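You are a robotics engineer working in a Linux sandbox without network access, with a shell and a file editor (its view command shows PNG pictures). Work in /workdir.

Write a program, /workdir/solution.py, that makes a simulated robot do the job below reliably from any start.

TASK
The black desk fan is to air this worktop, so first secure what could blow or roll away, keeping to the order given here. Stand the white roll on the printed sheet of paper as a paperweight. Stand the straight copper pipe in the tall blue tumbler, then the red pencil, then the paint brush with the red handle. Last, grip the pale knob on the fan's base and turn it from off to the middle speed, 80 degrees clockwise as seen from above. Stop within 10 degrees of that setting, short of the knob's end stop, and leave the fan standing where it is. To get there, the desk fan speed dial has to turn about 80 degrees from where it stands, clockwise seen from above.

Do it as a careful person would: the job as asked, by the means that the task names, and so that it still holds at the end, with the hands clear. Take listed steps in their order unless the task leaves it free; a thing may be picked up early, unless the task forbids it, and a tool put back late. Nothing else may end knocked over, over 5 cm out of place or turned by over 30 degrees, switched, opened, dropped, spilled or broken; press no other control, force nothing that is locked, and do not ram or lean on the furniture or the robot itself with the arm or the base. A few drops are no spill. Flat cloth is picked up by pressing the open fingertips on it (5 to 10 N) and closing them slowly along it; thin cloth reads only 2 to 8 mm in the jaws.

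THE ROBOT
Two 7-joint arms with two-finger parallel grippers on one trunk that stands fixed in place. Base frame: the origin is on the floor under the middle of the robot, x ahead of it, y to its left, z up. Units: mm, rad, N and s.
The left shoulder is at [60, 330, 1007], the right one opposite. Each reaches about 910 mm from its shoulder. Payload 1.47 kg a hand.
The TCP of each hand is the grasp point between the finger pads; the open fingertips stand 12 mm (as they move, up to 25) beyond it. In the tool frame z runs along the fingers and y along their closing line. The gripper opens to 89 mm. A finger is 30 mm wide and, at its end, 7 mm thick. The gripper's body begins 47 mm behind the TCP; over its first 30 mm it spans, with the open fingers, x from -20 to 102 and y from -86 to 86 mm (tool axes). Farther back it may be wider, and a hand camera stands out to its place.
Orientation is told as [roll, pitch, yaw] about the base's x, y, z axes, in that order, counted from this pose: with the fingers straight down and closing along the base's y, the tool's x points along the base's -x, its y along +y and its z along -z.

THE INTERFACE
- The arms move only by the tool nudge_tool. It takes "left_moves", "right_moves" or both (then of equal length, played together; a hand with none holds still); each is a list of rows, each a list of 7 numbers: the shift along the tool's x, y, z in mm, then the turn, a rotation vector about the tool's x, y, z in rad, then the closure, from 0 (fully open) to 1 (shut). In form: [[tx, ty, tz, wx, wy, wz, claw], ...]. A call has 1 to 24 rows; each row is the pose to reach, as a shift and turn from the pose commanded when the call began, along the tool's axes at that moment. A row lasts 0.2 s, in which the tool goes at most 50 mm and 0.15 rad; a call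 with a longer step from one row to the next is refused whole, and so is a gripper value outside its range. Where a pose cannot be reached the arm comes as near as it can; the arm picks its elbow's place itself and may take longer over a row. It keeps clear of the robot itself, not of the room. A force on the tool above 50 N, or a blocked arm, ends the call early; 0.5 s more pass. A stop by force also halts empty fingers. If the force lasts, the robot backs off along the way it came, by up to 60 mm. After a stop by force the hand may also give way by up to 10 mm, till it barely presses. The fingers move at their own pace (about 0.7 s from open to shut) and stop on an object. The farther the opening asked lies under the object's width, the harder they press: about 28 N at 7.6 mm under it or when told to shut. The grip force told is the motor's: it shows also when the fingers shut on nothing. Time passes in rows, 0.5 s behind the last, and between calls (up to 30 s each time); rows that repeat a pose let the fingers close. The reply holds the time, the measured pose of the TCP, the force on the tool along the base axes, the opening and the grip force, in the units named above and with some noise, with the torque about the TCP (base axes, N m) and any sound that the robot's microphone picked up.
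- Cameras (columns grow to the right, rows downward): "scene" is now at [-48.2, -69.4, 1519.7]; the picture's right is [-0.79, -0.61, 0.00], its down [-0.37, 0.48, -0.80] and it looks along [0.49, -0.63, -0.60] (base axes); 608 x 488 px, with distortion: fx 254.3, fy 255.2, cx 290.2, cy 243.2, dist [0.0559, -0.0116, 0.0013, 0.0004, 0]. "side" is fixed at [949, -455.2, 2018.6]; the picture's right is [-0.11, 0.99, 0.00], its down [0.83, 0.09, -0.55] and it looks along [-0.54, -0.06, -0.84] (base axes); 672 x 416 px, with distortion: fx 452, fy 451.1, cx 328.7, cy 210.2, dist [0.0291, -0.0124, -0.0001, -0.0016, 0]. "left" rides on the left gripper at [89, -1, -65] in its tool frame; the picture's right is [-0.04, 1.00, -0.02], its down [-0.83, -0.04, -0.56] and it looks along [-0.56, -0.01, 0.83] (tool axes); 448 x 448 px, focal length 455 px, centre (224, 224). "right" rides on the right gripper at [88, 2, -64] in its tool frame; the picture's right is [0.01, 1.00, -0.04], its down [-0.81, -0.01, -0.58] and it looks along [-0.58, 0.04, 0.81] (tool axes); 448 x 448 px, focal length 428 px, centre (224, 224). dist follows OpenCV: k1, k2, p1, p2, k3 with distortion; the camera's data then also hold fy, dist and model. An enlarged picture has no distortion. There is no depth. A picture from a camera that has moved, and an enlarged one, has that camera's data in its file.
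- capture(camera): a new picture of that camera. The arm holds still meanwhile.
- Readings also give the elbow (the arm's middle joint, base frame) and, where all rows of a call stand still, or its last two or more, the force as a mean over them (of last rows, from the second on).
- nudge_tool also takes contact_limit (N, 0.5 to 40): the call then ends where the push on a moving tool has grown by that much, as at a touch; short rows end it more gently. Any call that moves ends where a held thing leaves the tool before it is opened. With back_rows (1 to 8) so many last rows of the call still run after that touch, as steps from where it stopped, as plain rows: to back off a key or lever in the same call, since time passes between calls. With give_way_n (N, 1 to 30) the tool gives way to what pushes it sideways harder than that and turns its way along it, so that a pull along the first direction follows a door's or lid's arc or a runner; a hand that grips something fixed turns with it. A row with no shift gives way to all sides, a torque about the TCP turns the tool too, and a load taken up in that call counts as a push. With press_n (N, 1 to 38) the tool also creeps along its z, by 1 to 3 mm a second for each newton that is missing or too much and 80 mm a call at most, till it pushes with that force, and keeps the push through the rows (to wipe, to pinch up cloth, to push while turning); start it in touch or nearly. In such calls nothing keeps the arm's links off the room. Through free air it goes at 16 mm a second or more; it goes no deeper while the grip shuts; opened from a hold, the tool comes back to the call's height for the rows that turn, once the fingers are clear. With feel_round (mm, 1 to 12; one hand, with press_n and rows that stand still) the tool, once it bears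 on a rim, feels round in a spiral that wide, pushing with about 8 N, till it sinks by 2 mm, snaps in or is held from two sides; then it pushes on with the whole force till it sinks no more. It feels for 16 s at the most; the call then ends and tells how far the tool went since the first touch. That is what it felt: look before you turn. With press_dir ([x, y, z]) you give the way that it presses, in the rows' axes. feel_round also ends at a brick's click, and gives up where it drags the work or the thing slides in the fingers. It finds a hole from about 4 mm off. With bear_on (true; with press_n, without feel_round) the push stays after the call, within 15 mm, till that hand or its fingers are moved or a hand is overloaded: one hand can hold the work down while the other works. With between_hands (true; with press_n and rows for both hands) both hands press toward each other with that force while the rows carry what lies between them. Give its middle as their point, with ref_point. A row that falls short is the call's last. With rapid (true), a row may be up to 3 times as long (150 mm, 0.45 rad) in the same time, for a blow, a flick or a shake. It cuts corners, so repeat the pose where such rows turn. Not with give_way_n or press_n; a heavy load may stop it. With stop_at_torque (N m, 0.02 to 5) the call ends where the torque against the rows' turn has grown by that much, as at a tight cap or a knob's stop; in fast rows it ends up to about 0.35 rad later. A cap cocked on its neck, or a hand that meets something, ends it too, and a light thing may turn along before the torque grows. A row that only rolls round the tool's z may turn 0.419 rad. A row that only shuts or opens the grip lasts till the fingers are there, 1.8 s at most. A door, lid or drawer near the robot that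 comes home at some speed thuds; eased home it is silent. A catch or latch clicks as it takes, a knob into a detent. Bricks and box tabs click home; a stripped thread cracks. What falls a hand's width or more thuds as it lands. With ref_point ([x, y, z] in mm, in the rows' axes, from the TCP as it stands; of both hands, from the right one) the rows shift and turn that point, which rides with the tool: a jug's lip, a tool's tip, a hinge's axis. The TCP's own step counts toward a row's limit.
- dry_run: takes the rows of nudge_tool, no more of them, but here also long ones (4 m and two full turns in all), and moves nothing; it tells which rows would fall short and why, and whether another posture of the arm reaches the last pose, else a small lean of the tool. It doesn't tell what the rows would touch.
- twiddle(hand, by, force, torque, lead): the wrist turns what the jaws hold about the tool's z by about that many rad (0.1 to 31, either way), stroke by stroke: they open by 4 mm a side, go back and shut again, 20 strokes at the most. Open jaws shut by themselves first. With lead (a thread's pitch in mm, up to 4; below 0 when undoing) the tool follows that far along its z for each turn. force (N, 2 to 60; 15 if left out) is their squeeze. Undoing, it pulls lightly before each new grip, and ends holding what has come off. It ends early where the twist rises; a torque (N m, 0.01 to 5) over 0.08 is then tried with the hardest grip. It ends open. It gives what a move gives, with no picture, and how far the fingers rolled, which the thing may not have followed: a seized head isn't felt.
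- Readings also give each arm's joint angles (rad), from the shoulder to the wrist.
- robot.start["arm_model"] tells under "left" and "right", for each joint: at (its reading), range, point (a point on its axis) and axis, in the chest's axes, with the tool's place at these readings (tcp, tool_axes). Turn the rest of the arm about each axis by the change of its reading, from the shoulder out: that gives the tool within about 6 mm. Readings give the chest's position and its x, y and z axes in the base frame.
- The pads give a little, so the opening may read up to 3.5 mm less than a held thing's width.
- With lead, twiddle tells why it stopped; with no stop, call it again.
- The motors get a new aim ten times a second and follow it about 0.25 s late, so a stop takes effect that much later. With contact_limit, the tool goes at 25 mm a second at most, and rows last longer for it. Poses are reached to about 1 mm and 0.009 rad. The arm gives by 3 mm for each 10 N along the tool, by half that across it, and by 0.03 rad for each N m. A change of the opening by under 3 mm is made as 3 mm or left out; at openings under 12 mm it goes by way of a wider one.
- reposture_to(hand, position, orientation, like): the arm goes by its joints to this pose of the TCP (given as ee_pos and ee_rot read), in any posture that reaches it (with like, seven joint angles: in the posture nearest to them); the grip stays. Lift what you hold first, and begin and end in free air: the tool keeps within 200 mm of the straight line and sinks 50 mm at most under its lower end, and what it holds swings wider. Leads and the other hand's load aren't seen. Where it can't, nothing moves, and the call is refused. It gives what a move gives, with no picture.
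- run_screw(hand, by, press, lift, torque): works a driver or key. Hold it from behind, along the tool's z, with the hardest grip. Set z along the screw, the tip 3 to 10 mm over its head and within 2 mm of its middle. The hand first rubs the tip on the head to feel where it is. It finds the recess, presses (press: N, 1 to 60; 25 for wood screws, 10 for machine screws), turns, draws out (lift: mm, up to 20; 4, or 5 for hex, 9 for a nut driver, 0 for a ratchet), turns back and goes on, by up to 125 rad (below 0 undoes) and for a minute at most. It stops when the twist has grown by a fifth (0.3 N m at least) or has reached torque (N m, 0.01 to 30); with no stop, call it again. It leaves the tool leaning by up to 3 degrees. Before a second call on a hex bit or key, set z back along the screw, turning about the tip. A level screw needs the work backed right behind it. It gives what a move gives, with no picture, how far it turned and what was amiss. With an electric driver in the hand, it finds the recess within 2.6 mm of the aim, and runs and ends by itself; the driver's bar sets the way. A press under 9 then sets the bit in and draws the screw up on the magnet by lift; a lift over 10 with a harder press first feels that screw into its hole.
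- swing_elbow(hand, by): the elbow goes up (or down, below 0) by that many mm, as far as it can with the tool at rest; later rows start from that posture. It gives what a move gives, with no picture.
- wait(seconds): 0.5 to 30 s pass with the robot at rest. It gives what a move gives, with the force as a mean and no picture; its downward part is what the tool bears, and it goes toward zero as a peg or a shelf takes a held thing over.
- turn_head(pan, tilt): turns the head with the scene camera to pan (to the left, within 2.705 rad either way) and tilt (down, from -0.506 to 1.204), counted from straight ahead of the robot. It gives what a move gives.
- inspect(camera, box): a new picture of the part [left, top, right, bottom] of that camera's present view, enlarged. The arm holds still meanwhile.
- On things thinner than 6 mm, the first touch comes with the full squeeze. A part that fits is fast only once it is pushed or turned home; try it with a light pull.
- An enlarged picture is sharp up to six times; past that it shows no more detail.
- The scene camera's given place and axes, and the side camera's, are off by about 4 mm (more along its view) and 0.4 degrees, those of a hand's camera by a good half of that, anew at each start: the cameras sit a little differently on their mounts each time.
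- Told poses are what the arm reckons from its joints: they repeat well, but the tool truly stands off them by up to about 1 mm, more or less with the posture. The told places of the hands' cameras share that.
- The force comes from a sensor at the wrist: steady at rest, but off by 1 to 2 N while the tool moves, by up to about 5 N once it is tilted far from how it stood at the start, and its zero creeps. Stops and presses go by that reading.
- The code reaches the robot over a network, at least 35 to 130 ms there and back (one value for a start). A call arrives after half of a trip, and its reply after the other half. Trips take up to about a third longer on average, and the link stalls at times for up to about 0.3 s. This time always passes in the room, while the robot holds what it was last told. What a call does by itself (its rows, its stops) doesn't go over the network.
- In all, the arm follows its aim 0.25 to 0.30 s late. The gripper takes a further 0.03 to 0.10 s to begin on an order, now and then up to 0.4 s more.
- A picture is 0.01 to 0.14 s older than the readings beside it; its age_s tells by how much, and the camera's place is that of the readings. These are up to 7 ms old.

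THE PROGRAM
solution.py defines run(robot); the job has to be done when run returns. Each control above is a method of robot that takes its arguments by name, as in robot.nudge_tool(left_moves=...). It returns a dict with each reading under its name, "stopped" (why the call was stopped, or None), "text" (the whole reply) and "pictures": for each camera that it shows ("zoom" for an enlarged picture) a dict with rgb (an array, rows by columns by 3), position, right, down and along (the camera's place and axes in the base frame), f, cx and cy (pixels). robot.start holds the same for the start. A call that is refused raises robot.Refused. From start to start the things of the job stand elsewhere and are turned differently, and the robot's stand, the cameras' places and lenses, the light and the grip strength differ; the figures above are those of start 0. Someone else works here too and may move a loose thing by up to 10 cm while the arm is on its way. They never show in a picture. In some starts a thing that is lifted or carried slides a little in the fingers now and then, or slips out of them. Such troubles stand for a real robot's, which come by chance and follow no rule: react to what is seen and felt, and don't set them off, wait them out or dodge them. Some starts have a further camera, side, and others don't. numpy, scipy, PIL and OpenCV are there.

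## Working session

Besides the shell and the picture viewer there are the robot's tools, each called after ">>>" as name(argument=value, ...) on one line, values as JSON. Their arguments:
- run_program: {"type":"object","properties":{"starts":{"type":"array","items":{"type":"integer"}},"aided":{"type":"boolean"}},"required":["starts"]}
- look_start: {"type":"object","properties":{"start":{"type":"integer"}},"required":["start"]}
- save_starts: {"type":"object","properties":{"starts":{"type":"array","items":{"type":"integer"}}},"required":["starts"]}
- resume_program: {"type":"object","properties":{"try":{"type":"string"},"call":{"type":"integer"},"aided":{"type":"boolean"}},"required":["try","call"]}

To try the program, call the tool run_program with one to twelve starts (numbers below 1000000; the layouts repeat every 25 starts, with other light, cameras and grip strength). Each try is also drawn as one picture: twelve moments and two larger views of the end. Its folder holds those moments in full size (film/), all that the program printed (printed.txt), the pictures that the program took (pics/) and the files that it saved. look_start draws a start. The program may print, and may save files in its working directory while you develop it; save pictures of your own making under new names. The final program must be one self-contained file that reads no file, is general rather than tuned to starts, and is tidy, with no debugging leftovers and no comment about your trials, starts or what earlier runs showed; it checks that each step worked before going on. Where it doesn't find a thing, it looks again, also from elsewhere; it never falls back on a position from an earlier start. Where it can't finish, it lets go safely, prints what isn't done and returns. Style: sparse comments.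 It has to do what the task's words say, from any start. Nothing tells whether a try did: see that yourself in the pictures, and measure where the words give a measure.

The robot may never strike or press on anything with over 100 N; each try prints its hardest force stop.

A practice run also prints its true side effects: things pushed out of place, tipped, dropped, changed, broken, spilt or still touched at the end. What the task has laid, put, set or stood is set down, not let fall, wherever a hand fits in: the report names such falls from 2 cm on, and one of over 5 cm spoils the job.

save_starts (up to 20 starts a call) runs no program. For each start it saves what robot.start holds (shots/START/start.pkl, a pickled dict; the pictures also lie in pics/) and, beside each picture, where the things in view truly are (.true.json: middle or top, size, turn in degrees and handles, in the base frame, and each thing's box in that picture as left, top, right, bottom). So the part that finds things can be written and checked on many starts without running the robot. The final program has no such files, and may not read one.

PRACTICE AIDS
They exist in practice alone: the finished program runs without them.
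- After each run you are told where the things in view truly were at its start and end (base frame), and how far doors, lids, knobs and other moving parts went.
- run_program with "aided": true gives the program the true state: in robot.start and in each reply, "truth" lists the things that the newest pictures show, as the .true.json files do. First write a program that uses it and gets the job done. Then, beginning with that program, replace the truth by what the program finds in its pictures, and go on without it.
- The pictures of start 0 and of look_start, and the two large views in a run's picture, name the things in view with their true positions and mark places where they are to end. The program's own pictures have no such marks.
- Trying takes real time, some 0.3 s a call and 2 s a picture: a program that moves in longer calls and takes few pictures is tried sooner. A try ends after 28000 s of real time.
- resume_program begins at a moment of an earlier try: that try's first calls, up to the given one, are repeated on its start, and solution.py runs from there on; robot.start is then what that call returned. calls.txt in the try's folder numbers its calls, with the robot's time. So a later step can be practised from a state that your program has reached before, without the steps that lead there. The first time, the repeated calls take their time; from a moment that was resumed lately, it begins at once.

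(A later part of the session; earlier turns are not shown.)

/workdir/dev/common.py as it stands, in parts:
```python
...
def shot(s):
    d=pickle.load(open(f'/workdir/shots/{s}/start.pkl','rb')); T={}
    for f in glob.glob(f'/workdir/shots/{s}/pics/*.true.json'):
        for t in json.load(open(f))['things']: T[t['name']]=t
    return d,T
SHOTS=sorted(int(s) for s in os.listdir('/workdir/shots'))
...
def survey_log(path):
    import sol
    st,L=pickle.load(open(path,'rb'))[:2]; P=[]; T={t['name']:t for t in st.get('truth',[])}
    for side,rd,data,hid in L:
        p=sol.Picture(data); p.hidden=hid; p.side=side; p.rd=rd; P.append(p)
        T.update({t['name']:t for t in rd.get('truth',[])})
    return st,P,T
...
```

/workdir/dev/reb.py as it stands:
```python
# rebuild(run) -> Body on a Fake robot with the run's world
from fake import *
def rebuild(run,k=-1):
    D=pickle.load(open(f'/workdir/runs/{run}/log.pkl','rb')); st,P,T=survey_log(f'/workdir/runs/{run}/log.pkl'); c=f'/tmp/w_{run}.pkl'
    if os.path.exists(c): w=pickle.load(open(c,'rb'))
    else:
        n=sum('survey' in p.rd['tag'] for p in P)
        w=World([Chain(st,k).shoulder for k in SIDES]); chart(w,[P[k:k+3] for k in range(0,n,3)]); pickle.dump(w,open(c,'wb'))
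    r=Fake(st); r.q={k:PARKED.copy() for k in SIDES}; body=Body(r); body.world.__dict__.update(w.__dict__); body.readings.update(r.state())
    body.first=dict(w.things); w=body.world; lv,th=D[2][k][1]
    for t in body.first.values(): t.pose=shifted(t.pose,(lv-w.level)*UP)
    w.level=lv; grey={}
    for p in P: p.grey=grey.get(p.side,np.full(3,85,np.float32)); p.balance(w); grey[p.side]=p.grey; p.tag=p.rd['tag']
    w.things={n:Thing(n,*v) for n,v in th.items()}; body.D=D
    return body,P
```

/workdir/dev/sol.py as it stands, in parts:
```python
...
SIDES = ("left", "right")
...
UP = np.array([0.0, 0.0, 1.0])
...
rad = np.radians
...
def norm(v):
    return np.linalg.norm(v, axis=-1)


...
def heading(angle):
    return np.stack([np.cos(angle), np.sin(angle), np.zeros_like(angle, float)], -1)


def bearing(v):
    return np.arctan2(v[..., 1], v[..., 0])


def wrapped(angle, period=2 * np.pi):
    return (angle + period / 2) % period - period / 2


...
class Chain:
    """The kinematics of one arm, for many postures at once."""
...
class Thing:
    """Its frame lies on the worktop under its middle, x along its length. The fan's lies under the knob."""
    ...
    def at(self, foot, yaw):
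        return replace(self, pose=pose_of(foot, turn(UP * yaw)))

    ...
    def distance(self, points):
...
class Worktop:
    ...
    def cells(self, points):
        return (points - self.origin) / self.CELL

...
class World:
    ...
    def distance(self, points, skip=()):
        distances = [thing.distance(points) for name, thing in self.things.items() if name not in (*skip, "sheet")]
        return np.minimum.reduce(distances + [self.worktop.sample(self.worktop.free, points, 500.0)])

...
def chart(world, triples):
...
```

```bash
cd /workdir && cat src/f_vision.py src/e_stereo.py; ls runs | tail -30; ls dev
```

```text
# ---------------------------------------------------------------- finding things in pictures

COLOUR = {"roll": "white", "sheet": "white", "tumbler": "blue", "pipe": "copper", "pencil": "red", "brush": "red"}
COLOURED_SHARE = {"pipe": 1.0, "pencil": 0.84, "brush": 0.57}
ROLL_HOLE = 0.44
MOUTH = np.array([[x, y, 1] for x, y in product(np.linspace(-0.36, 0.36, 19), repeat=2) if np.hypot(x, y) < 0.37])
FLOOR = MOUTH * [0.88, 0.88, 0.03]


@dataclass
class Sighting:
    thing: Thing
    misfit: float


def colour_mask(picture, colour):
    shades = cv2.GaussianBlur(picture.rgb.astype(np.float32), (0, 0), 0.8) / picture.grey
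    r, g, b = np.moveaxis(shades, -1, 0)
    most, least = shades.max(-1), shades.min(-1)
    saturation, hue = (most - least) / (most + 0.05), (g - b) / (r - least + 1e-3)
    warm = (r == most) & (r > 0.4)
    masks = {"white": (least > 1.5) & (saturation < 0.2),
             "blue": b - np.maximum(r, g) > 0.08 * (b + 0.05),
             "copper": warm & (saturation > 0.3) & (hue > 0.2) & (hue < 0.65),
             "red": warm & (saturation > 0.33) & (hue > -0.35) & (hue <= 0.2)}
    return (masks[colour] & (picture.hidden == 0)).astype(np.uint8)


def disc(radius):
    return cv2.getStructuringElement(cv2.MORPH_ELLIPSE, (2 * max(1, round(radius)) + 1,) * 2)


def blobs(picture, mask, least=25):
    """For each larger patch of the mask: its pixels, and whether it is wholly in view."""
    blind = cv2.dilate(picture.hidden, disc(2), borderType=cv2.BORDER_CONSTANT, borderValue=1)
    outlines = cv2.findContours(mask, cv2.RETR_EXTERNAL, cv2.CHAIN_APPROX_SIMPLE)[0]
    for outline in sorted(outlines, key=cv2.contourArea)[-8:]:
        patch = cv2.drawContours(np.zeros_like(mask), [outline], 0, 1, -1)
        if patch.sum() >= least:
            yield np.argwhere(patch)[:, ::-1], not (patch & blind).any()


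def fit_rod(picture, name, pixels, level):
    size = np.array(USUAL_SIZE[name], float)
    points = picture.on_level(pixels, level + 0.6 * size[2])
    centre = points.mean(0)
    axis = np.linalg.eigh(np.cov(points.T))[1][:, 2]
    along, across = (points - centre) @ axis, (points - centre) @ np.cross(UP, axis)
    low, high = np.percentile(along, [0.5, 99.5])
    centre += axis * (low + high) / 2
    size[:2], misfit = ((high - low) / COLOURED_SHARE[name], across.std() * 12 ** 0.5 - 2), 0.0
    if name == "brush":
        parts = np.array_split(across[np.argsort(along)], 8)
        widths = np.array([np.ptp(part) for part in parts]) + 3 * picture.depth(centre) / picture.f
        axis, size[1] = axis * (1 if widths[0] > widths[-1] else -1), max(widths[[0, -1]])
        centre -= axis * (size[0] - high + low) / 2
        misfit = max(0, widths[1:-1].min() / size[1] - 0.55) / 0.25
    return Thing(name, None, size).at([*centre[:2], level], bearing(axis)), misfit


def fit_sheet(picture, name, pixels, level, behind=0):
    points = picture.on_level(cv2.convexHull(pixels.astype(np.int32))[:, 0], level)
    centre, sides, angle = cv2.minAreaRect(points[:, :2].astype(np.float32))
    sheet = Thing(name, None, np.array([max(sides), min(sides), 0.5]))
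    sheet = sheet.at([*centre, level], rad(angle if sides[0] > sides[1] else angle + 90))
    return sheet, abs(1 - len(pixels) / max((picture.cover(sheet.corners()) > behind).sum(), 1)) / 0.15


def fit_cylinder(picture, name, pixels, level):
    """Match the reach of a standing cylinder's outline in all directions."""
    directions = heading(np.linspace(0, 2 * np.pi, 36, endpoint=False))[:, :2].T
    reach = (pixels @ directions).max(0)
    width, _, height = USUAL_SIZE[name]
    guess = picture.on_level(pixels.mean(0)[None], level + height / 2)[0]
    scale = picture.depth(guess) / picture.f

    def model(p):
        return Thing(name, pose_of([p[0], p[1], level]), p[[2, 2, 3]])

    def misses(p):
        return np.r_[((picture.project(model(p).corners()) @ directions).max(0) - reach) * scale,
                     (p[2] - width) / 10, (p[3] - p[2] * height / width) / 3]

    fit = least_squares(misses, [*guess[:2], width, height], loss="soft_l1", max_nfev=20)
    filled = len(pixels) / max(picture.cover(model(fit.x).corners()).sum(), 1)
    return model(fit.x), max(np.abs(fit.fun).mean() / 2.5, (1 - filled) / 0.25)


def fit_roll(picture, name, pixels, level):
    """Its outline can be much the same standing or lying; the hole on top tells that it stands."""
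    roll, misfit = fit_cylinder(picture, name, pixels, level)
    hole = picture.cover(roll.foot + roll.size * UP + 8 * heading(np.arange(7.0)))
    return roll, misfit + ((hole & colour_mask(picture, "white")).sum() > 0.5 * hole.sum())


def slopes(picture, blur, floor):
    """The brightness slope down and to the right, nearing length 1 where it is well over the floor."""
    shades = np.sqrt(picture.rgb.mean(2, np.float32))
    slope = np.array([ndimage.gaussian_filter(shades, blur, order) * blur for order in ((1, 0), (0, 1))])
    return slope / (np.hypot(*slope) + floor)


def roll_edges():
    """Points on the edges of a roll of size 1 seen from x, their directions, and which show only with the end face."""
    ring = heading(rad(np.arange(-75, 285, 15))) / 2
    flanks = [heading(rad(side)) / 2 + z * UP for side, z in product((-84, 84), np.linspace(-0.45, 0.45, 10))]
    points = np.r_[ring[:11] - UP / 2, ring + UP / 2, ring[::2] * ROLL_HOLE + UP / 2]
    directions = np.r_[unit(np.cross(UP, points)), [UP] * len(flanks)]
    return np.r_[points, flanks], directions, np.repeat([False, True, False], [22, 25, len(flanks)])


def edge_support(picture, blur, middles, axes, sizes):
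    points, directions, on_face = roll_edges()
    facing = ((picture.eye - middles) * axes).sum(1, keepdims=True)
    across = unit(np.cross(axes, picture.eye - middles))
    frames = np.stack([np.cross(across, axes), across, axes * np.sign(facing)], 1)
    points = middles[:, None] + (points * sizes[:, None]) @ frames
    pixels = picture.project(points)
    x, y = unit(picture.project(points + directions @ frames) - pixels).T
    slope = slopes(picture, blur, 0.04) * (picture.hidden == 0)
    down, right = [ndimage.map_coordinates(part, pixels.T[::-1], order=1) for part in slope]
    support = np.abs(right * y - down * x) - np.abs(right * x + down * y)
    return np.average(support.T, 1, ~on_face | (np.abs(facing) > sizes[:, 2:]))


def trace_roll(pictures, world, rng):
    """Find the roll, standing or lying, by its edges in several pictures; this also works against the white sheet."""
    size = world.things["roll"].size if "roll" in world.things else np.array(USUAL_SIZE["roll"])
    white = np.concatenate([picture.on_level(np.argwhere(filled_mask(picture, "roll"))[:, ::-1], world.level + 40)
                            for picture in pictures])
    white = white[(world.inland(white) > -120) & (world.reach(white) < 1020)]
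    if not len(white):
        return []

    def rolls(guesses):
        x, y, yaw, scale, lying = guesses.T
        middles = np.c_[x, y, world.level + scale * np.where(lying, size[0], size[2]) / 2]
        return middles, np.where(lying[:, None], heading(yaw), UP), scale[:, None] * size

    count = 16000
    guesses = np.c_[rng.choice(white[:, :2], count), rng.uniform(0, np.pi, count),
                    np.ones(count), rng.random(count) < 0.85]
    for blur, spread in ((3.5, 5), (2.5, 2.5), (1.8, 1.2), (1.4, 0.5), (1.4, 0)):
        support = np.array([edge_support(picture, blur, *rolls(guesses)) for picture in pictures])
        best = np.argsort(-support.sum(0))[:80]
        guesses = np.repeat(guesses[best], 40, 0) + spread * rng.normal(0, [1, 1, 0.025, 0.003, 0], (3200, 5))
    middle, axis, size = [part[0] for part in rolls(guesses)]
    roll = Thing("roll", pose_of(middle - axis * size[2] / 2, turn(np.cross(UP, axis) * np.pi / 2)), size)
    second, first = np.sort(np.r_[0, support[:, best[0]]])[-2:]
    return [Sighting(roll, max((1 - second) / 0.55, (0.58 - first) / 0.04))]


def filled_mask(picture, name):
    """Print, holes and the tumbler's dim inside are filled in."""
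    mask = cv2.morphologyEx(colour_mask(picture, COLOUR[name]), cv2.MORPH_CLOSE, disc(1))
    for outline in cv2.findContours(mask, cv2.RETR_EXTERNAL, cv2.CHAIN_APPROX_SIMPLE)[0]:
        cv2.drawContours(mask, [cv2.convexHull(outline) if name == "tumbler" else outline], 0, 1, -1)
    return mask


def shown_share(picture, thing, granted=1):
    """The share of the thing's place in the picture that has its colour, with so many more pixels granted."""
    length, width, height = thing.size
    if thing.name in RODS:
        coloured = length * COLOURED_SHARE[thing.name]
        middle = pose_of([(length - coloured) / 2 * (thing.name == "brush"), 0, 0])
        thing = Thing(thing.name, thing.pose @ middle, np.array([coloured, min(width, 12), height]))
    place = picture.cover(thing.corners()) > picture.hidden
    near = cv2.dilate(filled_mask(picture, thing.name), disc(5 * picture.f / norm(picture.eye - thing.middle)))
    return (near[place].sum() + granted) / (place.sum() + granted)


def sightings(picture, name, world):
    """What may be the named thing, the likeliest first. A misfit under 1 is a sure sighting."""
    usual, per_mm = np.array(USUAL_SIZE[name]), picture.f / max(picture.eye[2] - world.level, 200)
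    if name in RODS:
        mask, fit = cv2.morphologyEx(colour_mask(picture, COLOUR[name]), cv2.MORPH_CLOSE, disc(3 * per_mm)), fit_rod
    else:
        mask, fit = filled_mask(picture, name), {"sheet": fit_sheet, "tumbler": fit_cylinder, "roll": fit_roll}[name]
        if name == "sheet" and "roll" in world.things and picture.shows(world.things["roll"].middle):
            behind = cv2.dilate(picture.cover(world.things["roll"].corners()), disc(5 * per_mm))
            mask, fit = mask & (1 - behind), partial(fit_sheet, behind=behind)
        mask = cv2.morphologyEx(mask, cv2.MORPH_OPEN, disc(7 * per_mm))
    found = []
    for pixels, whole in blobs(picture, mask):
        if picture.rays(pixels)[:, 2].max() < -0.15:
            thing, misfit = fit(picture, name, pixels, world.level)
            if world.inland(thing.foot) > -120 and world.reach(thing.foot) < 1020:
                misfit = max(misfit, (np.abs(thing.size - usual) / (0.12 * usual + 5)).max())
                found.append(Sighting(thing, misfit + (0 if whole else 1)))
    return sorted(found, key=lambda sighting: sighting.misfit)


def inside_colours(picture, tumbler, grid, blur):
    columns, rows = picture.project(tumbler.foot + grid * tumbler.size).T
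    shades = np.log(cv2.GaussianBlur(picture.rgb.astype(np.float32), (0, 0), blur) / picture.grey + 0.1)
    return np.array([ndimage.map_coordinates(shades[..., k], [rows, columns], order=1) for k in range(3)]).T


def mouth_view(picture, tumbler):
    colours = inside_colours(picture, tumbler, MOUTH, 3)
    return colours - colours.mean()


def floor_clutter(picture, tumbler):
    """How surely something covers each point of the tumbler's floor, which looks dark grey where it is bare."""
    colours = inside_colours(picture, tumbler, FLOOR, 1.5)
    oddness = norm(colours - colours.mean(1, keepdims=True)) + np.maximum(0, colours.mean(1) + 0.8)
    return np.clip((oddness - np.percentile(oddness, 15)) / 0.1 - 0.3, 0, 1)


def shows_more(before, after):
    """Whether the later view of the mouth has colours that were not at or near their place before."""
    changes = np.where(norm(MOUTH[:, None] - MOUTH) < 0.085, norm(after[:, None] - before), np.inf).min(1)
    return np.percentile(changes, 95) > 0.25


def knob_outline(picture, knob):
    ring = heading(np.linspace(0, 2 * np.pi, 40))
    drum = np.r_[0.5 * ring, 0.475 * ring + 0.42 * UP] * knob.size[0]
    ridge = np.array(list(product((-0.46, 0.46), (-0.12, 0.12), (0.42, 0.81)))) * knob.size[0]
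    return picture.cover(apply(knob.pose, drum)) | picture.cover(apply(knob.pose, ridge))


def edge_flux(picture, blur):
    """Summed over a patch, this gives how much of the patch's outline runs along an edge from dark to pale."""
    down, right = slopes(picture, blur, 0.4)
    return -np.float32(np.gradient(down, axis=0) + np.gradient(right, axis=1))


def fit_knob(picture, fan):
    per_mm = picture.f / picture.depth(fan.foot)

    def match(flux, scale, twist):
        scaled = replace(fan, size=fan.size * scale).at(fan.foot, fan.yaw + twist)
        knob = knob_of(scaled)
        outline = knob_outline(picture, knob)
        left, top, width, height = cv2.boundingRect(outline)
        if not width:
            return -np.inf, fan
        scores = cv2.matchTemplate(flux, np.float32(outline[top:top + height, left:left + width]), cv2.TM_CCORR)
        _, score, _, corner = cv2.minMaxLoc(scores)
        foot = picture.on_level([picture.project(knob.foot) + corner - [left, top]], knob.foot[2])[0]
        return score / (1.6 * (width + height)), scaled.at([*foot[:2], fan.foot[2]], scaled.yaw)

    rounds = (0.9, 0.05, range(-90, 90, 12)), (0.5, 0.02, range(-90, 90, 6)), (0.3, 0.008, range(-7, 8))
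    for blur, growth, twists in rounds:
        flux = edge_flux(picture, max(blur * per_mm, 0.8))
        score, fan = max((match(flux, 1 + growth * k, twist) for k in range(-2, 3) for twist in rad(twists)),
                         key=lambda result: result[0])
    return Sighting(knob_of(fan), max((1 - score) / 0.45, abs(fan.size[2] / 400 - 1) / 0.2))


def fit_fan(points, level):
    """The fan is the tallest thing on the worktop."""
    heights = points[:, 2] - level
    high = points[(heights > 320) & (heights < 480)]
    if len(high) < 100:
        return None
    some = high[::len(high) // 300 + 1]
    crown = some[np.argmax((norm(some[:, None] - some) < 90).sum(1))]
    height = np.percentile(high[norm(high - crown) < 130, 2], 97) - level
    near = np.unique(np.round(points[(norm((points - crown)[:, :2]) < 190) & (heights > 215)] / 10), axis=0) * 10

    def model(p):
        return Thing("fan", None, np.full(3, p[3])).at([p[0], p[1], level] + 0.07 * p[3] * heading(p[2]), p[2])

    fits = [least_squares(lambda p: model(p).distance(near) + 6, [*crown[:2], yaw, height], loss="cauchy", f_scale=8,
                          x_scale=[10, 10, 0.1, 10], max_nfev=25) for yaw in np.arange(8) * np.pi / 4]
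    return model(min(fits, key=lambda fit: fit.cost).x)


def chart(world, triples):
    clouds = [cloud_of(triple) for triple in triples]
    points = np.concatenate([points for points, _ in clouds])
    near = norm(points[:, :2]) < 1450
    counts, edges = np.histogram(points[near, 2], np.arange(600, 1200, 5))
    world.level = edges[np.argmax(ndimage.gaussian_filter1d(counts, 2))] + 2.5
    plain = []
    for cloud, colours in clouds:
        flat = np.abs(cloud[:, 2] - world.level) < 20
        shades = colours / np.median(colours[flat] if flat.any() else [[1, 1, 1]], 0)
        plain.append(((shades > 0.55) & (shades < 1.5)).all(1))
    kept = near & (points[:, 2] > world.level - 30)
    world.worktop = Worktop(world.level, points[kept], np.concatenate(plain)[kept])
    pictures = [picture for triple in triples for picture in triple[::2]]
    pictures = [picture for picture in pictures if picture.balance(world)]
    for name in USUAL_SIZE:
        found = sorted((s for picture in pictures for s in sightings(picture, name, world)), key=lambda s: s.misfit)
        world.leads[name] = found
        if found and found[0].misfit < 2:
            world.things[name] = found[0].thing
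    fan = fit_fan(points[kept & (world.inland(points) > 0)], world.level)
    if fan:
        world.things.update(fan=fan, knob=knob_of(fan))
    world.worktop.discount(world.things.values())
# ---------------------------------------------------------------- depth from pairs of pictures

def stereo_depth(a, b, nearest=190.0):
    x = unit(b.eye - a.eye)
    y = unit(np.cross(a.axes[:, 2], x))
    axes, f = np.c_[x, y, np.cross(x, y)], a.f
    span = int(f * norm(b.eye - a.eye) / nearest) // 16 * 16 + 16
    rays = a.rays(a.pixels()) @ axes
    flat = f * rays[:, :2] / rays[:, 2:]
    centre = [span, 0] - flat.min(0)
    lens = np.array([[f, 0, centre[0]], [0, f, centre[1]], [0, 0, 1]])
    size = tuple(int(v) + 2 for v in flat.max(0) + centre)
    warps = [lens @ axes.T @ p.axes @ np.linalg.inv(p.lens) for p in (a, b)]
    pair = [cv2.warpPerspective(cv2.GaussianBlur(p.rgb, (0, 0), 0.7), warp, size) for p, warp in zip((a, b), warps)]
    matcher = cv2.StereoSGBM_create(0, span, 5, P1=300, P2=2400, disp12MaxDiff=1, preFilterCap=63, uniquenessRatio=8,
                                    speckleWindowSize=40, speckleRange=1, mode=cv2.STEREO_SGBM_MODE_HH)
    columns, rows = np.round(flat + centre).astype(int).T
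    disparity = matcher.compute(*pair)[rows, columns] / 16
    return f * norm(b.eye - a.eye) / np.where(disparity > 1, disparity, np.nan) / rays[:, 2]


def cloud_of(pictures):
    """The points on which both other pictures agree with the middle one, and their colours."""
    before, middle, after = pictures
    first, second = stereo_depth(middle, before), stereo_depth(middle, after)
    good = (np.abs(first - second) < 0.025 * first) & (middle.hidden.ravel() == 0)
    points = middle.eye + middle.rays(middle.pixels()) * (first + second)[:, None] / 2
    return points[good], middle.rgb.reshape(-1, 3)[good]
023_start328
023_start329
023_start331
023_start332
023_start333
023_start334
023_start338
023_start339
023_start346
024_start400
024_start401
024_start402
024_start403
024_start404
024_start405
024_start406
024_start407
024_start408
024_start409
024_start410
024_start411
025_start408
026_start408
027_start408
028_start408
029_start408
030_start408
031_start408
032_start408
033_start331
__pycache__
build.sh
cache.py
common.py
ed.py
fake.py
ins.py
kin.py
lg.sh
mos.py
moves.py
par.sh
plain.py
reb.py
show.py
sol.py
src_023
summ.py
t1.py
t10.py
t11.py
t12.py
t13.py
t14.py
t15.py
t16.py
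t17.py
t18.py
t19.py
t2.py
t20.py
t21.py
t22.py
t23.py
t24.py
t25.py
t26.py
t3.py
t30.py
t31.py
t32.py
t33.py
t34.py
t35.py
t36.py
t4.py
t5.py
t6.py
t7.py
t8.py
t9.py
tr.sh
x_drop.py
x_first.py
x_log.py
x_one.py
x_phys.py
x_r.py
x_survey.py
```

```bash
cd /workdir && ls runs/024_start406 runs/024_start406/film | head -40; cat dev/fake.py; grep -n 'TROUBLE\|== find\|== survey\|NOWAY' runs/024_start406/log.txt | cut -c1-260 | head -40
```

```text
runs/024_start406:
calls.txt
film
film.png
log.pkl
log.txt
pics
printed.txt
solution.py

runs/024_start406/film:
00_0s.png
01_24s.png
02_60s.png
03_78s.png
04_102s.png
05_130s.png
06_164s.png
07_212s.png
08_265s.png
09_316s.png
10_394s.png
11_480s.png
from common import *
import sol
from sol import *
class Fake:
    class Refused(Exception): pass
    def __init__(s,d):
        s.start=d; s.C={k:Chain(d,k) for k in SIDES}; s.q={k:np.array(d[k+'_joint angles']) for k in SIDES}; s.gap={k:88.7 for k in SIDES}; s.n=0; s.way=[]
        s.cam={k:np.linalg.inv(s.C[k].pose(s.q[k]))@pose_of(d['pictures'][k]['position'],np.c_[d['pictures'][k]['right'],d['pictures'][k]['down'],d['pictures'][k]['along']]) for k in SIDES}
    def state(s):
        r={'stopped':None}; s.n+=1
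        for k in SIDES:
            T=s.C[k].pose(s.q[k]); r[k+'_ee_pos']=T[:3,3]; r[k+'_ee_rot']=Rotation.from_matrix(T[:3,:3]@FINGERS_DOWN).as_euler('xyz'); r[k+'_joint angles']=s.q[k]; r[k+'_finger_gap']=s.gap[k]
        return r
    def reposture_to(s,hand,position,orientation,like): s.way.append((hand,s.q[hand],np.array(like))); s.q[hand]=np.array(like); return s.state()
    def capture(s,camera):
        T=s.C[camera].pose(s.q[camera])@s.cam[camera]
        return {'stopped':None,'pictures':{camera:dict(s.start['pictures'][camera],position=T[:3,3],right=T[:3,0],down=T[:3,1],along=T[:3,2])}}
31:== survey [] 922.5 roll [ 688.6 -630.3  922.5] yaw 0 [71.2 71.2 96.3]  | sheet [ 445.4 -881.6  922.5] yaw 111 [217.3 152.5   0.5]  | tumbler [ 259.7 -681.9  922.5] yaw 0 [ 76.7  76.7 186.9]  | pipe [ -65.7 -769.3  922.5] yaw -139 [121.4  12.9  14. ]  | penc
56:== find ['sheet'] [ 447.6 -889.8  923.1] yaw 111 [218.5 153.9   0.5]  cpu1
61:== find ['roll'] [ 694.3 -633.2  923.1] yaw 0 [71.8 71.8 96.8]  cpu1
86:== find ['roll'] [ 450.1 -889.7  923.1] yaw 0 [71.3 71.3 96.1]  cpu4
90:== find ['sheet'] [ 446.  -888.4  923.1] yaw 112 [219.5 153.1   0.5]  cpu1
94:== find ['tumbler'] [ 258.8 -686.7  923.1] yaw 0 [ 76.5  76.5 188.6]  cpu1
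109:== find ['pipe'] [ 397.7 -578.9  923.1] yaw 127 [125.7  13.5  14. ]  cpu3
136:== find ['tumbler'] [ 259.3 -685.9  923.1] yaw 0 [ 76.4  76.4 188.5]  cpu1
141:== find ['tumbler'] [ 259.  -686.1  923.1] yaw 0 [ 76.5  76.5 188.6]  cpu1
144:== find ['pencil'] [ 419.2 -455.7  923.1] yaw -173 [134.1  13.3   7. ]  cpu1
171:== find ['tumbler'] [ 258.6 -687.   923.1] yaw 0 [ 76.5  76.5 188.7]  cpu1
176:== find ['tumbler'] [ 258.4 -687.1  923.1] yaw 0 [ 76.4  76.4 188.5]  cpu1
179:== find ['brush'] [ 604.6 -694.9  923.1] yaw 137 [232.5  53.4  17. ]  cpu0
211:== find ['tumbler'] [ 255.6 -683.5  923.1] yaw 0 [ 78.1  78.1 181.9]  cpu2
221:== find ['knob'] [  98.1 -872.3  960.3] yaw -92 [32.9 32.9 26.6]  cpu4
235:== find ['knob'] [  96.9 -874.5  960.8] yaw -93 [33.3 33.3 27. ]  cpu4
237:TROUBLE Trouble no arm can turn the knob 
244:== find ['knob'] [  96.3 -870.7  960.3] yaw -92 [32.9 32.9 26.6]  cpu2
249:== find ['knob'] [  97.9 -872.7  960.4] yaw -92 [33.  33.  26.8]  cpu1
251:TROUBLE Trouble no arm can turn the knob 
257:== find ['knob'] [  97.1 -870.8  960.2] yaw -92 [32.8 32.8 26.5]  cpu1
262:== find ['knob'] [  98.2 -873.3  960.4] yaw -92 [33.  33.  26.8]  cpu1
264:TROUBLE Trouble no arm can turn the knob 
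270:== find ['knob'] [  96.5 -870.5  960.2] yaw -91 [32.8 32.8 26.5]  cpu1
275:== find ['knob'] [  98.4 -873.6  960.4] yaw -92 [33.  33.  26.8]  cpu1
277:TROUBLE Trouble no arm can turn the knob 
282:== find ['knob'] [  96.7 -870.6  960.4] yaw -91 [33.  33.  26.8]  cpu1
287:== find ['knob'] [  98.7 -873.2  960.4] yaw -94 [33.  33.  26.8]  cpu1
289:TROUBLE Trouble no arm can turn the knob 
294:== find ['knob'] [  96.7 -870.8  960.2] yaw -92 [32.8 32.8 26.5]  cpu1
299:== find ['knob'] [  98.7 -873.   960.4] yaw -93 [33.  33.  26.8]  cpu1
301:TROUBLE Trouble no arm can turn the knob 
307:== find ['knob'] [  96.8 -871.   960.2] yaw -91 [32.8 32.8 26.5]  cpu1
312:== find ['knob'] [  98.2 -873.   960.4] yaw -92 [33.  33.  26.8]  cpu1
314:TROUBLE Trouble no arm can turn the knob 
320:== find ['knob'] [  97.1 -871.1  960.2] yaw -91 [32.8 32.8 26.5]  cpu1
325:== find ['knob'] [  98.4 -873.3  960.4] yaw -92 [33.  33.  26.8]  cpu1
327:TROUBLE Trouble no arm can turn the knob 
332:== find ['knob'] [  96.9 -871.3  960.2] yaw -92 [32.8 32.8 26.5]  cpu1
337:== find ['knob'] [  98.6 -873.   960.4] yaw -93 [33.  33.  26.8]  cpu1
```

View /workdir/runs/024_start406/film.png

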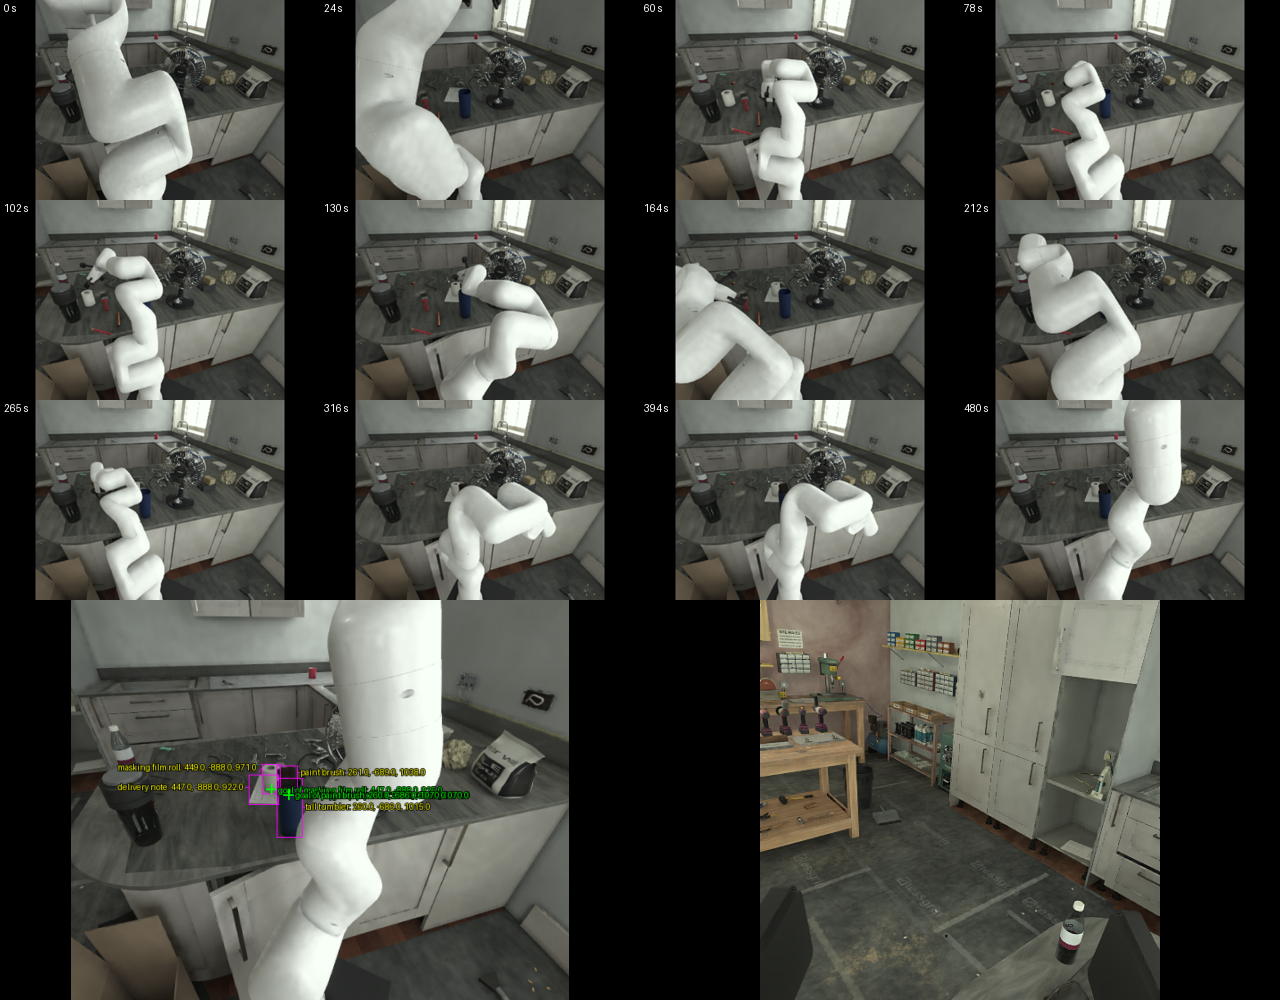

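```bash
cd /workdir/dev && cat > t37.py <<'E'
from reb import *
import sys
np.set_printoptions(precision=1,suppress=True,linewidth=200)
body,P=rebuild(sys.argv[1],int(sys.argv[2]) if len(sys.argv)>2 else 0); w=body.world
for n,t in w.things.items(): print(n,t.name,t.foot,round(np.degrees(t.yaw)),t.size)
print('first fan',body.first['fan'].foot,np.degrees(body.first['fan'].yaw),body.first['fan'].size)
wt=w.worktop
img=np.zeros((*wt.heights.shape,3),np.uint8); img[wt.seen]=70; img[wt.littered&wt.seen]=(70,110,70); h=wt.heights>0; img[h]=np.c_[np.clip(wt.heights[h]*0.6+80,0,255),np.zeros((h.sum(),2))]
for n,t in w.things.items(): img[t.distance(wt.points*[1,1,0]+(w.level+(0.2 if n=='sheet' else 5))*UP)<3]=(0,120,255) if n!='sheet' else (200,200,200)
for s in w.shoulders:
    c=np.round(wt.cells(s)).astype(int)
    if 0<=c[0]<img.shape[0] and 0<=c[1]<img.shape[1]: img[c[0],c[1]]=(255,255,0)
from PIL import Image
Image.fromarray(img[::-1,::-1]).resize((img.shape[1]*4,img.shape[0]*4),0).save('/tmp/map.png')
E
python3 t37.py 024_start406
```

```text
sheet sheet [ 446.  -888.4  923.1] 112 [219.5 153.1   0.5]
tumbler tumbler [ 255.6 -683.5  923.1] 0 [ 78.1  78.1 181.9]
fan fan [  97.5 -873.4  923.1] -92 [411.1 411.1 411.1]
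knob knob [  97.5 -873.4  960.8] -92 [33.3 33.3 27. ]
roll roll [ 450.1 -889.7  923.1] 0 [71.3 71.3 96.1]
brush brush [ 258.4 -687.1  923.1] 0 [ 91.4  91.4 247.5]
first fan [  92.9 -926.4  923.1] -92.23190595818734 [411.1 411.1 411.1]
```

View /tmp/map.png

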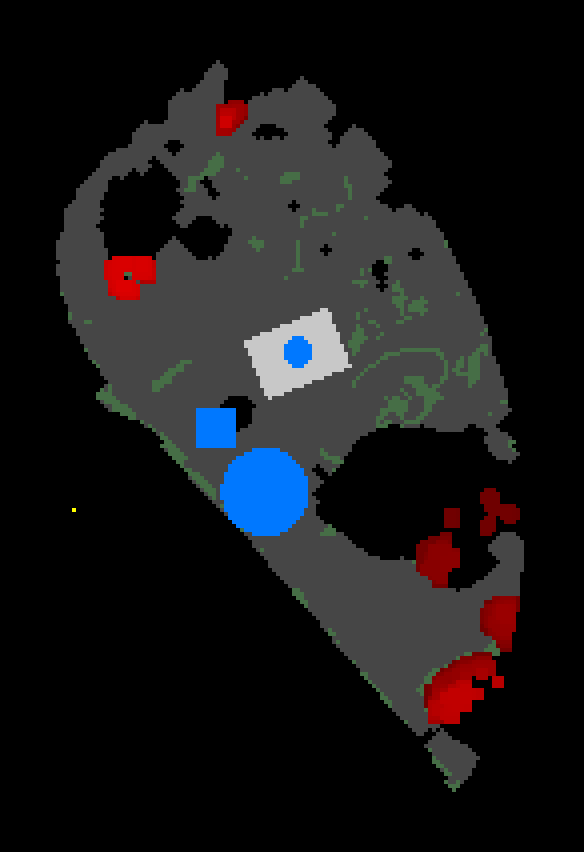

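```bash
cd /workdir/dev && cat common.py cache.py; python3 - <<'E'
import json,glob
f=sorted(glob.glob('/workdir/shots/6/pics/*.true.json'))[0]
d=json.load(open(f)); print(f)
for t in (d if isinstance(d,list) else d.get('things',d)):
    print(t)
E
ls /workdir/shots
```

```text
import sys,pickle,json,glob,os,time; sys.path.insert(0,'/workdir/dev')
import numpy as np
np.set_printoptions(precision=2,suppress=True,linewidth=170)
def shot(s):
    d=pickle.load(open(f'/workdir/shots/{s}/start.pkl','rb')); T={}
    for f in glob.glob(f'/workdir/shots/{s}/pics/*.true.json'):
        for t in json.load(open(f))['things']: T[t['name']]=t
    return d,T
SHOTS=sorted(int(s) for s in os.listdir('/workdir/shots'))
NAMES={'roll':'masking film roll','sheet':'delivery note','pipe':'copper pipe offcut','tumbler':'tall tumbler','pencil':'carpenters pencil','brush':'paint brush','knob':'desk fan speed dial'}
def survey_log(path):
    import sol
    st,L=pickle.load(open(path,'rb'))[:2]; P=[]; T={t['name']:t for t in st.get('truth',[])}
    for side,rd,data,hid in L:
        p=sol.Picture(data); p.hidden=hid; p.side=side; p.rd=rd; P.append(p)
        T.update({t['name']:t for t in rd.get('truth',[])})
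    return st,P,T
def true_things(T):
    import sol
    z=T['tall tumbler']['foot_top_z'][0] if 'tall tumbler' in T else T['paint brush']['foot_top_z'][0]; out={}
    for k,n in NAMES.items():
        if n not in T: continue
        t=T[n]; c=np.array([*t['centre'][:2],z])
        if k=='sheet':
            C=np.array(t['own_corners']); e=C[2]-C[1]; size=[sol.norm(e),sol.norm(C[1]-C[0]),0.5]; yaw=sol.bearing(e)
        elif k=='knob':
            s=(t['centre'][2]-z)/47; c[2]=t['pivot'][2]; size=[29*s,29*s,22*s]; yaw=0
        else: size=t['size']; yaw=np.radians(t['yaw'])+(np.pi if k=='brush' else 0)
        out[k]=sol.Thing(k,sol.pose_of(c,sol.turn(sol.UP*yaw)),np.array(size,float))
    return z,out
# world of a logged run (cached), with per-picture truth
from common import *
from sol import *
def logged(run):
    st,P,T=survey_log(f'/workdir/runs/{run}/log.pkl'); c=f'/tmp/w_{run}.pkl'
    if os.path.exists(c): w=pickle.load(open(c,'rb'))
    else:
        w=World([Chain(st,k).shoulder for k in SIDES]); chart(w,[P[k:k+3] for k in range(0,12,3)]); pickle.dump(w,open(c,'wb'))
    TT={t['name']:t for t in st.get('truth',[])}; grey={}
    for i,p in enumerate(P):
        TT.update({t['name']:t for t in p.rd.get('truth',[])}); p.T=dict(TT)
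        if i>=11: w.level,p.th=true_things(TT)[0] if i==11 else w.level,true_things(TT)[1]
        p.grey=grey.get(p.side,np.full(3,85,np.float32)); p.balance(w); grey[p.side]=p.grey; p.tag=p.rd['tag']
    return w,P
RUNS=sorted(os.path.basename(r) for r in glob.glob('/workdir/runs/010_*'))
/workdir/shots/6/pics/000_left.true.json
{'name': 'masking film roll', 'centre': [692.0, -635.0, 970.0], 'size': [72.0, 72.0, 97.0], 'yaw': -61.0, 'tilt': 0, 'foot_top_z': [922.0, 1019.0]}
{'name': 'delivery note', 'centre': [447.0, -887.0, 922.0], 'corners': [[413.0, -1015.0, 922.0], [556.0, -962.0, 922.0], [480.0, -759.0, 922.0], [338.0, -813.0, 922.0]], 'top_z': 923.0, 'own_corners': [[480.0, -759.0, 922.0], [338.0, -813.0, 922.0], [413.0, -1015.0, 922.0], [556.0, -962.0, 922.0]], 'lies_open': 1.0}
{'name': 'copper pipe offcut', 'centre': [396.0, -577.0, 929.0], 'size': [124.0, 12.0, 15.0], 'yaw': -53.0, 'tilt': 0, 'foot_top_z': [922.0, 937.0]}
{'name': 'tall tumbler', 'centre': [260.0, -686.0, 1015.0], 'size': [76.0, 74.0, 185.0], 'yaw': 4.0, 'tilt': 0, 'foot_top_z': [922.0, 1107.0]}
{'name': 'carpenters pencil', 'centre': [428.0, -453.0, 926.0], 'size': [130.0, 13.0, 7.0], 'yaw': 6.0, 'tilt': 0, 'foot_top_z': [922.0, 929.0]}
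{'name': 'paint brush', 'centre': [603.0, -694.0, 931.0], 'size': [227.0, 53.0, 17.0], 'yaw': -43.0, 'tilt': 0, 'foot_top_z': [922.0, 939.0], 'handles': [[555.0, -648.0, 930.0]]}
{'name': 'desk fan speed dial', 'centre': [95.0, -872.0, 971.0], 'handles': [[95.0, -872.0, 969.0]], 'moves': 'turns', 'axis': [0.0, 0.0, -1.0], 'pivot': [95.0, -872.0, 959.0], 'now': 0.0, 'shut_open': [0.0, 120.0]}
{'name': 'desk fan vanes', 'centre': [94.0, -902.0, 1195.0], 'moves': 'turns', 'axis': [-0.05, -1.0, 0.0], 'pivot': [93.0, -929.0, 1195.0], 'now': 0.0, 'shut_open': [0.0, 180.0]}
{'name': 'desk fan', 'centre': [92.0, -944.0, 1127.0], 'size': [276.0, 227.0, 411.0], 'yaw': 177.0, 'tilt': 0, 'foot_top_z': [922.0, 1333.0], 'handles': [[92.0, -939.0, 1064.0]]}
0
1
10
100
1001
11
12
13
14
15
16
17
18
19
2
20
21
22
23
24
25
26
27
28
29
3
30
31
32
33
34
4
5
50
5002
6
7
75
8
9
```

```bash
cd /workdir/dev && cat > t38.py <<'E'
from common import *
from sol import *
for s in SHOTS:
    d,T=shot(s)
    if 'desk fan vanes' not in T and 'desk fan' not in T: print(s,'no fan'); continue
    if 'desk fan' in T: f=T['desk fan']; front=heading(rad(f['yaw']-90)); c=np.array(f['centre'])
    else: f=T['desk fan vanes']; front=-np.array(f['axis']); c=np.array(f['centre'])
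    sh=[Chain(d,k).shoulder for k in SIDES]; s0=min(sh,key=lambda x:norm(x-c))
    print(s,round(np.degrees(wrapped(bearing(front)-bearing(-c)))),round(np.degrees(wrapped(bearing(front)-bearing(s0-c)))),end=' | ')
E
python3 t38.py; echo; grep -h '== survey' ../runs/02[034]_*/log.txt | sed -E 's/.*\| fan/fan/; s/\| knob.*//' | head -0; for d in ../runs/017_* ../runs/02[034]_*; do echo $(basename $d) $(grep -h '== survey' $d/log.txt | sed -E 's/.*\| fan/fan/; s/\| knob.*//') '->' $(grep -m1 "== find \['knob" $d/log.txt | cut -c17-60); done
```

```text
0 no fan
1 no fan
2 no fan
3 40 13 | 4 no fan
5 15 45 | 6 -9 -6 | 7 -8 22 | 8 2 33 | 9 16 48 | 10 no fan
11 -7 -38 | 12 33 66 | 13 12 13 | 14 39 14 | 15 no fan
16 no fan
17 no fan
18 no fan
19 no fan
20 no fan
21 no fan
22 no fan
23 -29 -59 | 24 -8 -39 | 25 no fan
26 no fan
27 no fan
28 42 15 | 29 no fan
30 16 48 | 31 no fan
32 -8 24 | 33 2 33 | 34 16 48 | 50 no fan
75 no fan
100 no fan
1001 no fan
5002 no fan

017_start300 fan [ 102.2 -1070.4 882.5] yaw 128 [386. 386. 386.] -> [ 103.3 -1069. 912.3] yaw 127 [31.6 31.
017_start301 fan [804.9 66.3 937.5] yaw -120 [408. 408. 408.] -> [810.6 70.6 970.3] yaw -117 [32.8 32.8 26.
017_start302 fan [ 545.6 -264.9 897.5] yaw 175 [393.8 393.8 393.8] -> [ 546.2 -268. 935.1] yaw 175 [32.2 32.2 2
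017_start303 fan [ 563.2 -382.4 857.5] yaw -170 [377.8 377.8 377.8] -> [ 567.7 -385.2 894.4] yaw -171 [30.2 30.2
017_start304 fan [ 600.8 -848.3 832.5] yaw -178 [366.2 366.2 366.2] -> [ 600.5 -851.8 870.7] yaw -174 [29.7 29.7
017_start305 fan [563.4 219.3 882.5] yaw -144 [377.8 377.8 377.8] -> [563.4 218.1 910.7] yaw -145 [31.3 31.3 25.
017_start306 fan [ 89. -873. 922.5] yaw 87 [410. 410. 410.] ->
017_start307 fan [641.5 156.6 967.5] yaw -134 [416.3 416.3 416.3] ->
017_start308 fan [539.9 190.7 897.5] yaw -160 [393.6 393.6 393.6] ->
017_start309 fan [524.7 194.9 842.5] yaw -143 [368.4 368.4 368.4] -> [527.6 197.9 878.7] yaw -142 [30. 30. 24.
017_start310 fan [701.4 104.5 942.5] yaw -154 [419.3 419.3 419.3] -> [703.1 106.8 981.4] yaw -153 [34. 34. 27.
017_start313 fan [ 75.9 -580.6 867.5] yaw 112 [366.7 366.7 366.7] -> [ 76.6 -578.5 891.9] yaw 110 [29.3 29.3 2
020_start311 fan [ 569.9 -239.4 922.5] yaw 151 [407.6 407.6 407.6] -> [ 575. -239. 959.] yaw 151 [33.4 33.4 27.1
020_start312 fan [549.7 140.2 857.5] yaw -133 [370.3 370.3 370.3] -> [552.1 137.9 888.6] yaw -128 [30. 30. 24.
020_start314 fan [ 543.6 -448.3 927.5] yaw -178 [413.1 413.1 413.1] ->
020_start315 fan [ 153. -820.1 902.5] yaw 85 [401. 401. 401.] -> [ 154. -822.5 945.7] yaw 84 [31.6 31.6 25
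020_start316 fan [639.7 178.7 957.5] yaw -176 [422. 422. 422.] -> [641.2 178.4 991.9] yaw -178 [33.2 33.2 26.
020_start317 fan [736.9 98.1 967.5] yaw -153 [416.8 416.8 416.8] -> [741.1 98.9 996.4] yaw -152 [33.6 33.6 27.
020_start318 fan [737.3 697.4 832.5] yaw -93 [365.6 365.6 365.6] -> [736.9 703.4 862.2] yaw -92 [29. 29. 23.5
020_start319 fan [ 544.2 -467.2 852.5] yaw -149 [376.7 376.7 376.7] -> [ 548.5 -466.4 888.6] yaw -147 [30.8 30.8
020_start320 fan [751.5 64.5 962.5] yaw -145 [421. 421. 421.] -> [ 758.1 65.6 1000.6] yaw -144 [34.5 34.5
020_start321 fan [782.3 67.1 972.5] yaw -99 [415.4 415.4 415.4] -> [ 793.4 72. 1008. ] yaw -89 [34.3 34.3 2
020_start322 fan [ 2.8 -1125. 902.5] yaw 167 [393.5 393.5 393.5] -> [ 13.3 -1138.4 940.1] yaw 174 [30.9 30.
020_start323 fan [ 584.2 -255.6 947.5] yaw 128 [426.1 426.1 426.1] -> [ 587.2 -260. 992.1] yaw 128 [34.4 34.4 2
023_start324 fan [ 549.9 -273.6 932.5] yaw 145 [413.9 413.9 413.9] -> [ 554.2 -274.3 971.9] yaw 146 [33.4 33.4 2
023_start326 fan [811.1 68.3 932.5] yaw -119 [410.6 410.6 410.6] -> [814. 71.7 970.3] yaw -117 [32.9 32.9 26.
023_start327 fan [ 542. -270. 907.5] yaw 176 [388.5 388.5 388.5] -> [ 544.8 -266.3 933.8] yaw 175 [31.8 31.8 2
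023_start328 fan [ 565.1 -387.8 857.5] yaw -171 [386. 386. 386.] -> [ 567.2 -386.4 894.7] yaw -171 [30.1 30.1
023_start329 fan [ 598.6 -852.3 842.5] yaw -177 [370.2 370.2 370.2] -> [ 604.7 -851.7 871.1] yaw -172 [29.4 29.4
023_start331 fan [ 92.4 -872.7 927.5] yaw 87 [411. 411. 411.] -> [ 95.6 -871.7 958.8] yaw 87 [32.4 32.4 26
023_start332 fan [656.7 155.3 972.5] yaw -124 [422.3 422.3 422.3] -> [ 667.4 152.1 1014.6] yaw -116 [34.5 34.5
023_start333 fan [538.8 190.8 897.5] yaw -162 [397.9 397.9 397.9] -> [540.6 193.9 933. ] yaw -156 [32.5 32.5 26.
023_start334 fan [527.7 195.6 852.5] yaw -144 [366.2 366.2 366.2] -> [528. 198.7 878.4] yaw -143 [29.5 29.5 23.
023_start338 fan [ 72.9 -574. 847.5] yaw 112 [381.1 381.1 381.1] -> [ 73.7 -579.2 892.1] yaw 111 [29.9 29.9 2
023_start339 fan [ 541. -446.3 927.5] yaw -179 [405.9 405.9 405.9] -> [ 547.5 -447.9 964.9] yaw -179 [33.1 33.1
023_start346 fan [790.6 68.3 972.5] yaw -97 [421.7 421.7 421.7] -> [ 793.4 70.3 1007.1] yaw -90 [33.5 33.5 2
024_start400 fan [ 102.5 -1066.7 877.5] yaw 126 [388.8 388.8 388.8] -> [ 102.7 -1070.6 911.2] yaw 129 [30.5 30.
024_start401 fan [809.4 66.1 937.5] yaw -119 [409.3 409.3 409.3] -> [808.2 69.1 970. ] yaw -119 [32.1 32.1 26.
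024_start402 fan [770.3 138.1 947.5] yaw -142 [426.3 426.3 426.3] -> [768.2 139.4 988.4] yaw -141 [33.8 33.8 27.
024_start403 fan [ 563.1 -388.2 857.5] yaw -168 [385. 385. 385.] -> [ 569.4 -386.1 894.4] yaw -171 [30.6 30.6
024_start404 fan [ 593.9 -853.2 837.5] yaw -178 [372.5 372.5 372.5] -> [ 599.8 -853.9 872.6] yaw -174 [29.2 29.2
024_start405 fan [564. 217.2 877.5] yaw -144 [382.6 382.6 382.6] -> [563.2 217.8 910.3] yaw -144 [31. 31. 25.
024_start406 fan [ 92.9 -926.4 922.5] yaw -92 [411.1 411.1 411.1] -> [ 98.1 -872.3 960.3] yaw -92 [32.9 32.9 2
024_start407 fan [650.9 153.1 972.5] yaw -130 [421.8 421.8 421.8] -> [ 667.1 151.4 1016.2] yaw -117 [35.1 35.1
024_start408 fan [539. 196. 897.5] yaw -158 [394.6 394.6 394.6] ->
024_start409 fan [523.4 204.8 852.5] yaw -147 [365.2 365.2 365.2] ->
024_start410 fan [697.7 103.6 942.5] yaw -154 [416.6 416.6 416.6] ->
024_start411 fan [ 573.7 -235.7 917.5] yaw 151 [411.2 411.2 411.2] -> [ 575.1 -237.8 958.5] yaw 151 [32.6 32.6 2
```

```bash
cd /workdir/dev && cat > t39.py <<'E'
from reb import *
import sys
out={}
def spy(points,level):
    out['p']=(points,level); return None
sol.fit_fan=spy
for run in sys.argv[1:]:
    c=f'/tmp/fanpts_{run}.pkl'
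    if os.path.exists(c): continue
    st,P,T=survey_log(f'/workdir/runs/{run}/log.pkl'); n=sum('survey' in p.rd['tag'] for p in P)
    w=World([Chain(st,k).shoulder for k in SIDES]); chart(w,[P[k:k+3] for k in range(0,n,3)])
    p,l=out['p']; pickle.dump((p[p[:,2]>l+20].astype(np.float32),l),open(c,'wb'))
E
R=$(cd ../runs; ls -d 017_* 02[034]_*); echo $R | tr ' ' '\n' | xargs -P2 -n12 python3 t39.py; ls /tmp/fanpts* | wc -l
cat > t40.py <<'E'
from common import *
from sol import *
for c in sorted(glob.glob('/tmp/fanpts_*')):
    points,level=pickle.load(open(c,'rb')); points=points.astype(float)
    heights = points[:, 2] - level
    high = points[(heights > 320) & (heights < 480)]
    some = high[::len(high) // 300 + 1]
    crown = some[np.argmax((norm(some[:, None] - some) < 90).sum(1))]
    height = np.percentile(high[norm(high - crown) < 130, 2], 97) - level
    near = np.unique(np.round(points[(norm((points - crown)[:, :2]) < 190) & (heights > 215)] / 10), axis=0) * 10
    def model(p): return Thing("fan", None, np.full(3, p[3])).at([p[0], p[1], level] + 0.07 * p[3] * heading(p[2]), p[2])
    fits = [least_squares(lambda p: model(p).distance(near) + 6, [*crown[:2], yaw, height], loss="cauchy", f_scale=8, x_scale=[10, 10, 0.1, 10], max_nfev=25) for yaw in np.arange(8) * np.pi / 4]
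    b=min(fits,key=lambda f:f.cost); o=min((f for f in fits if abs(wrapped(f.x[2]-b.x[2]))>1.5),key=lambda f:f.cost)
    print(c[-7:-4],round(np.degrees(wrapped(b.x[2]-bearing(-crown)))),round(o.cost/b.cost,2),end=' | ')
E
python3 t40.py
```

```text
48
300 30 1.22 | 301 53 2.07 | 302 21 2.19 | 303 44 1.88 | 304 56 1.8 | 305 13 1.95 | 306 -10 1.31 | 307 25 1.7 | 308 0 2.23 | 309 15 2.27 | 310 15 2.03 | 313 16 2.21 | 311 -4 2.57 | 312 30 1.67 | 314 41 2.02 | 315 -15 2.1 | 316 -12 1.4 | 317 17 2.09 | 318 43 2.14 | 319 68 2.3 | 320 25 2.3 | 321 70 1.48 | 322 75 1.9 | 323 -20 1.73 | 324 -7 1.92 | 326 54 1.91 | 327 24 2.0 | 328 43 1.77 | 329 57 1.87 | 331 -7 1.39 | 332 37 1.53 | 333 -3 2.15 | 334 14 2.18 | 338 14 2.15 | 339 41 1.97 | 346 72 1.67 | 400 30 1.46 | 401 55 1.85 | 402 26 1.66 | 403 45 1.85 | 404 56 1.72 | 405 13 2.15 | 406 172 1.02 | 407 32 1.58 | 408 -1 2.0 | 409 11 2.03 | 410 15 1.74 | 411 -2 2.14 | 
```

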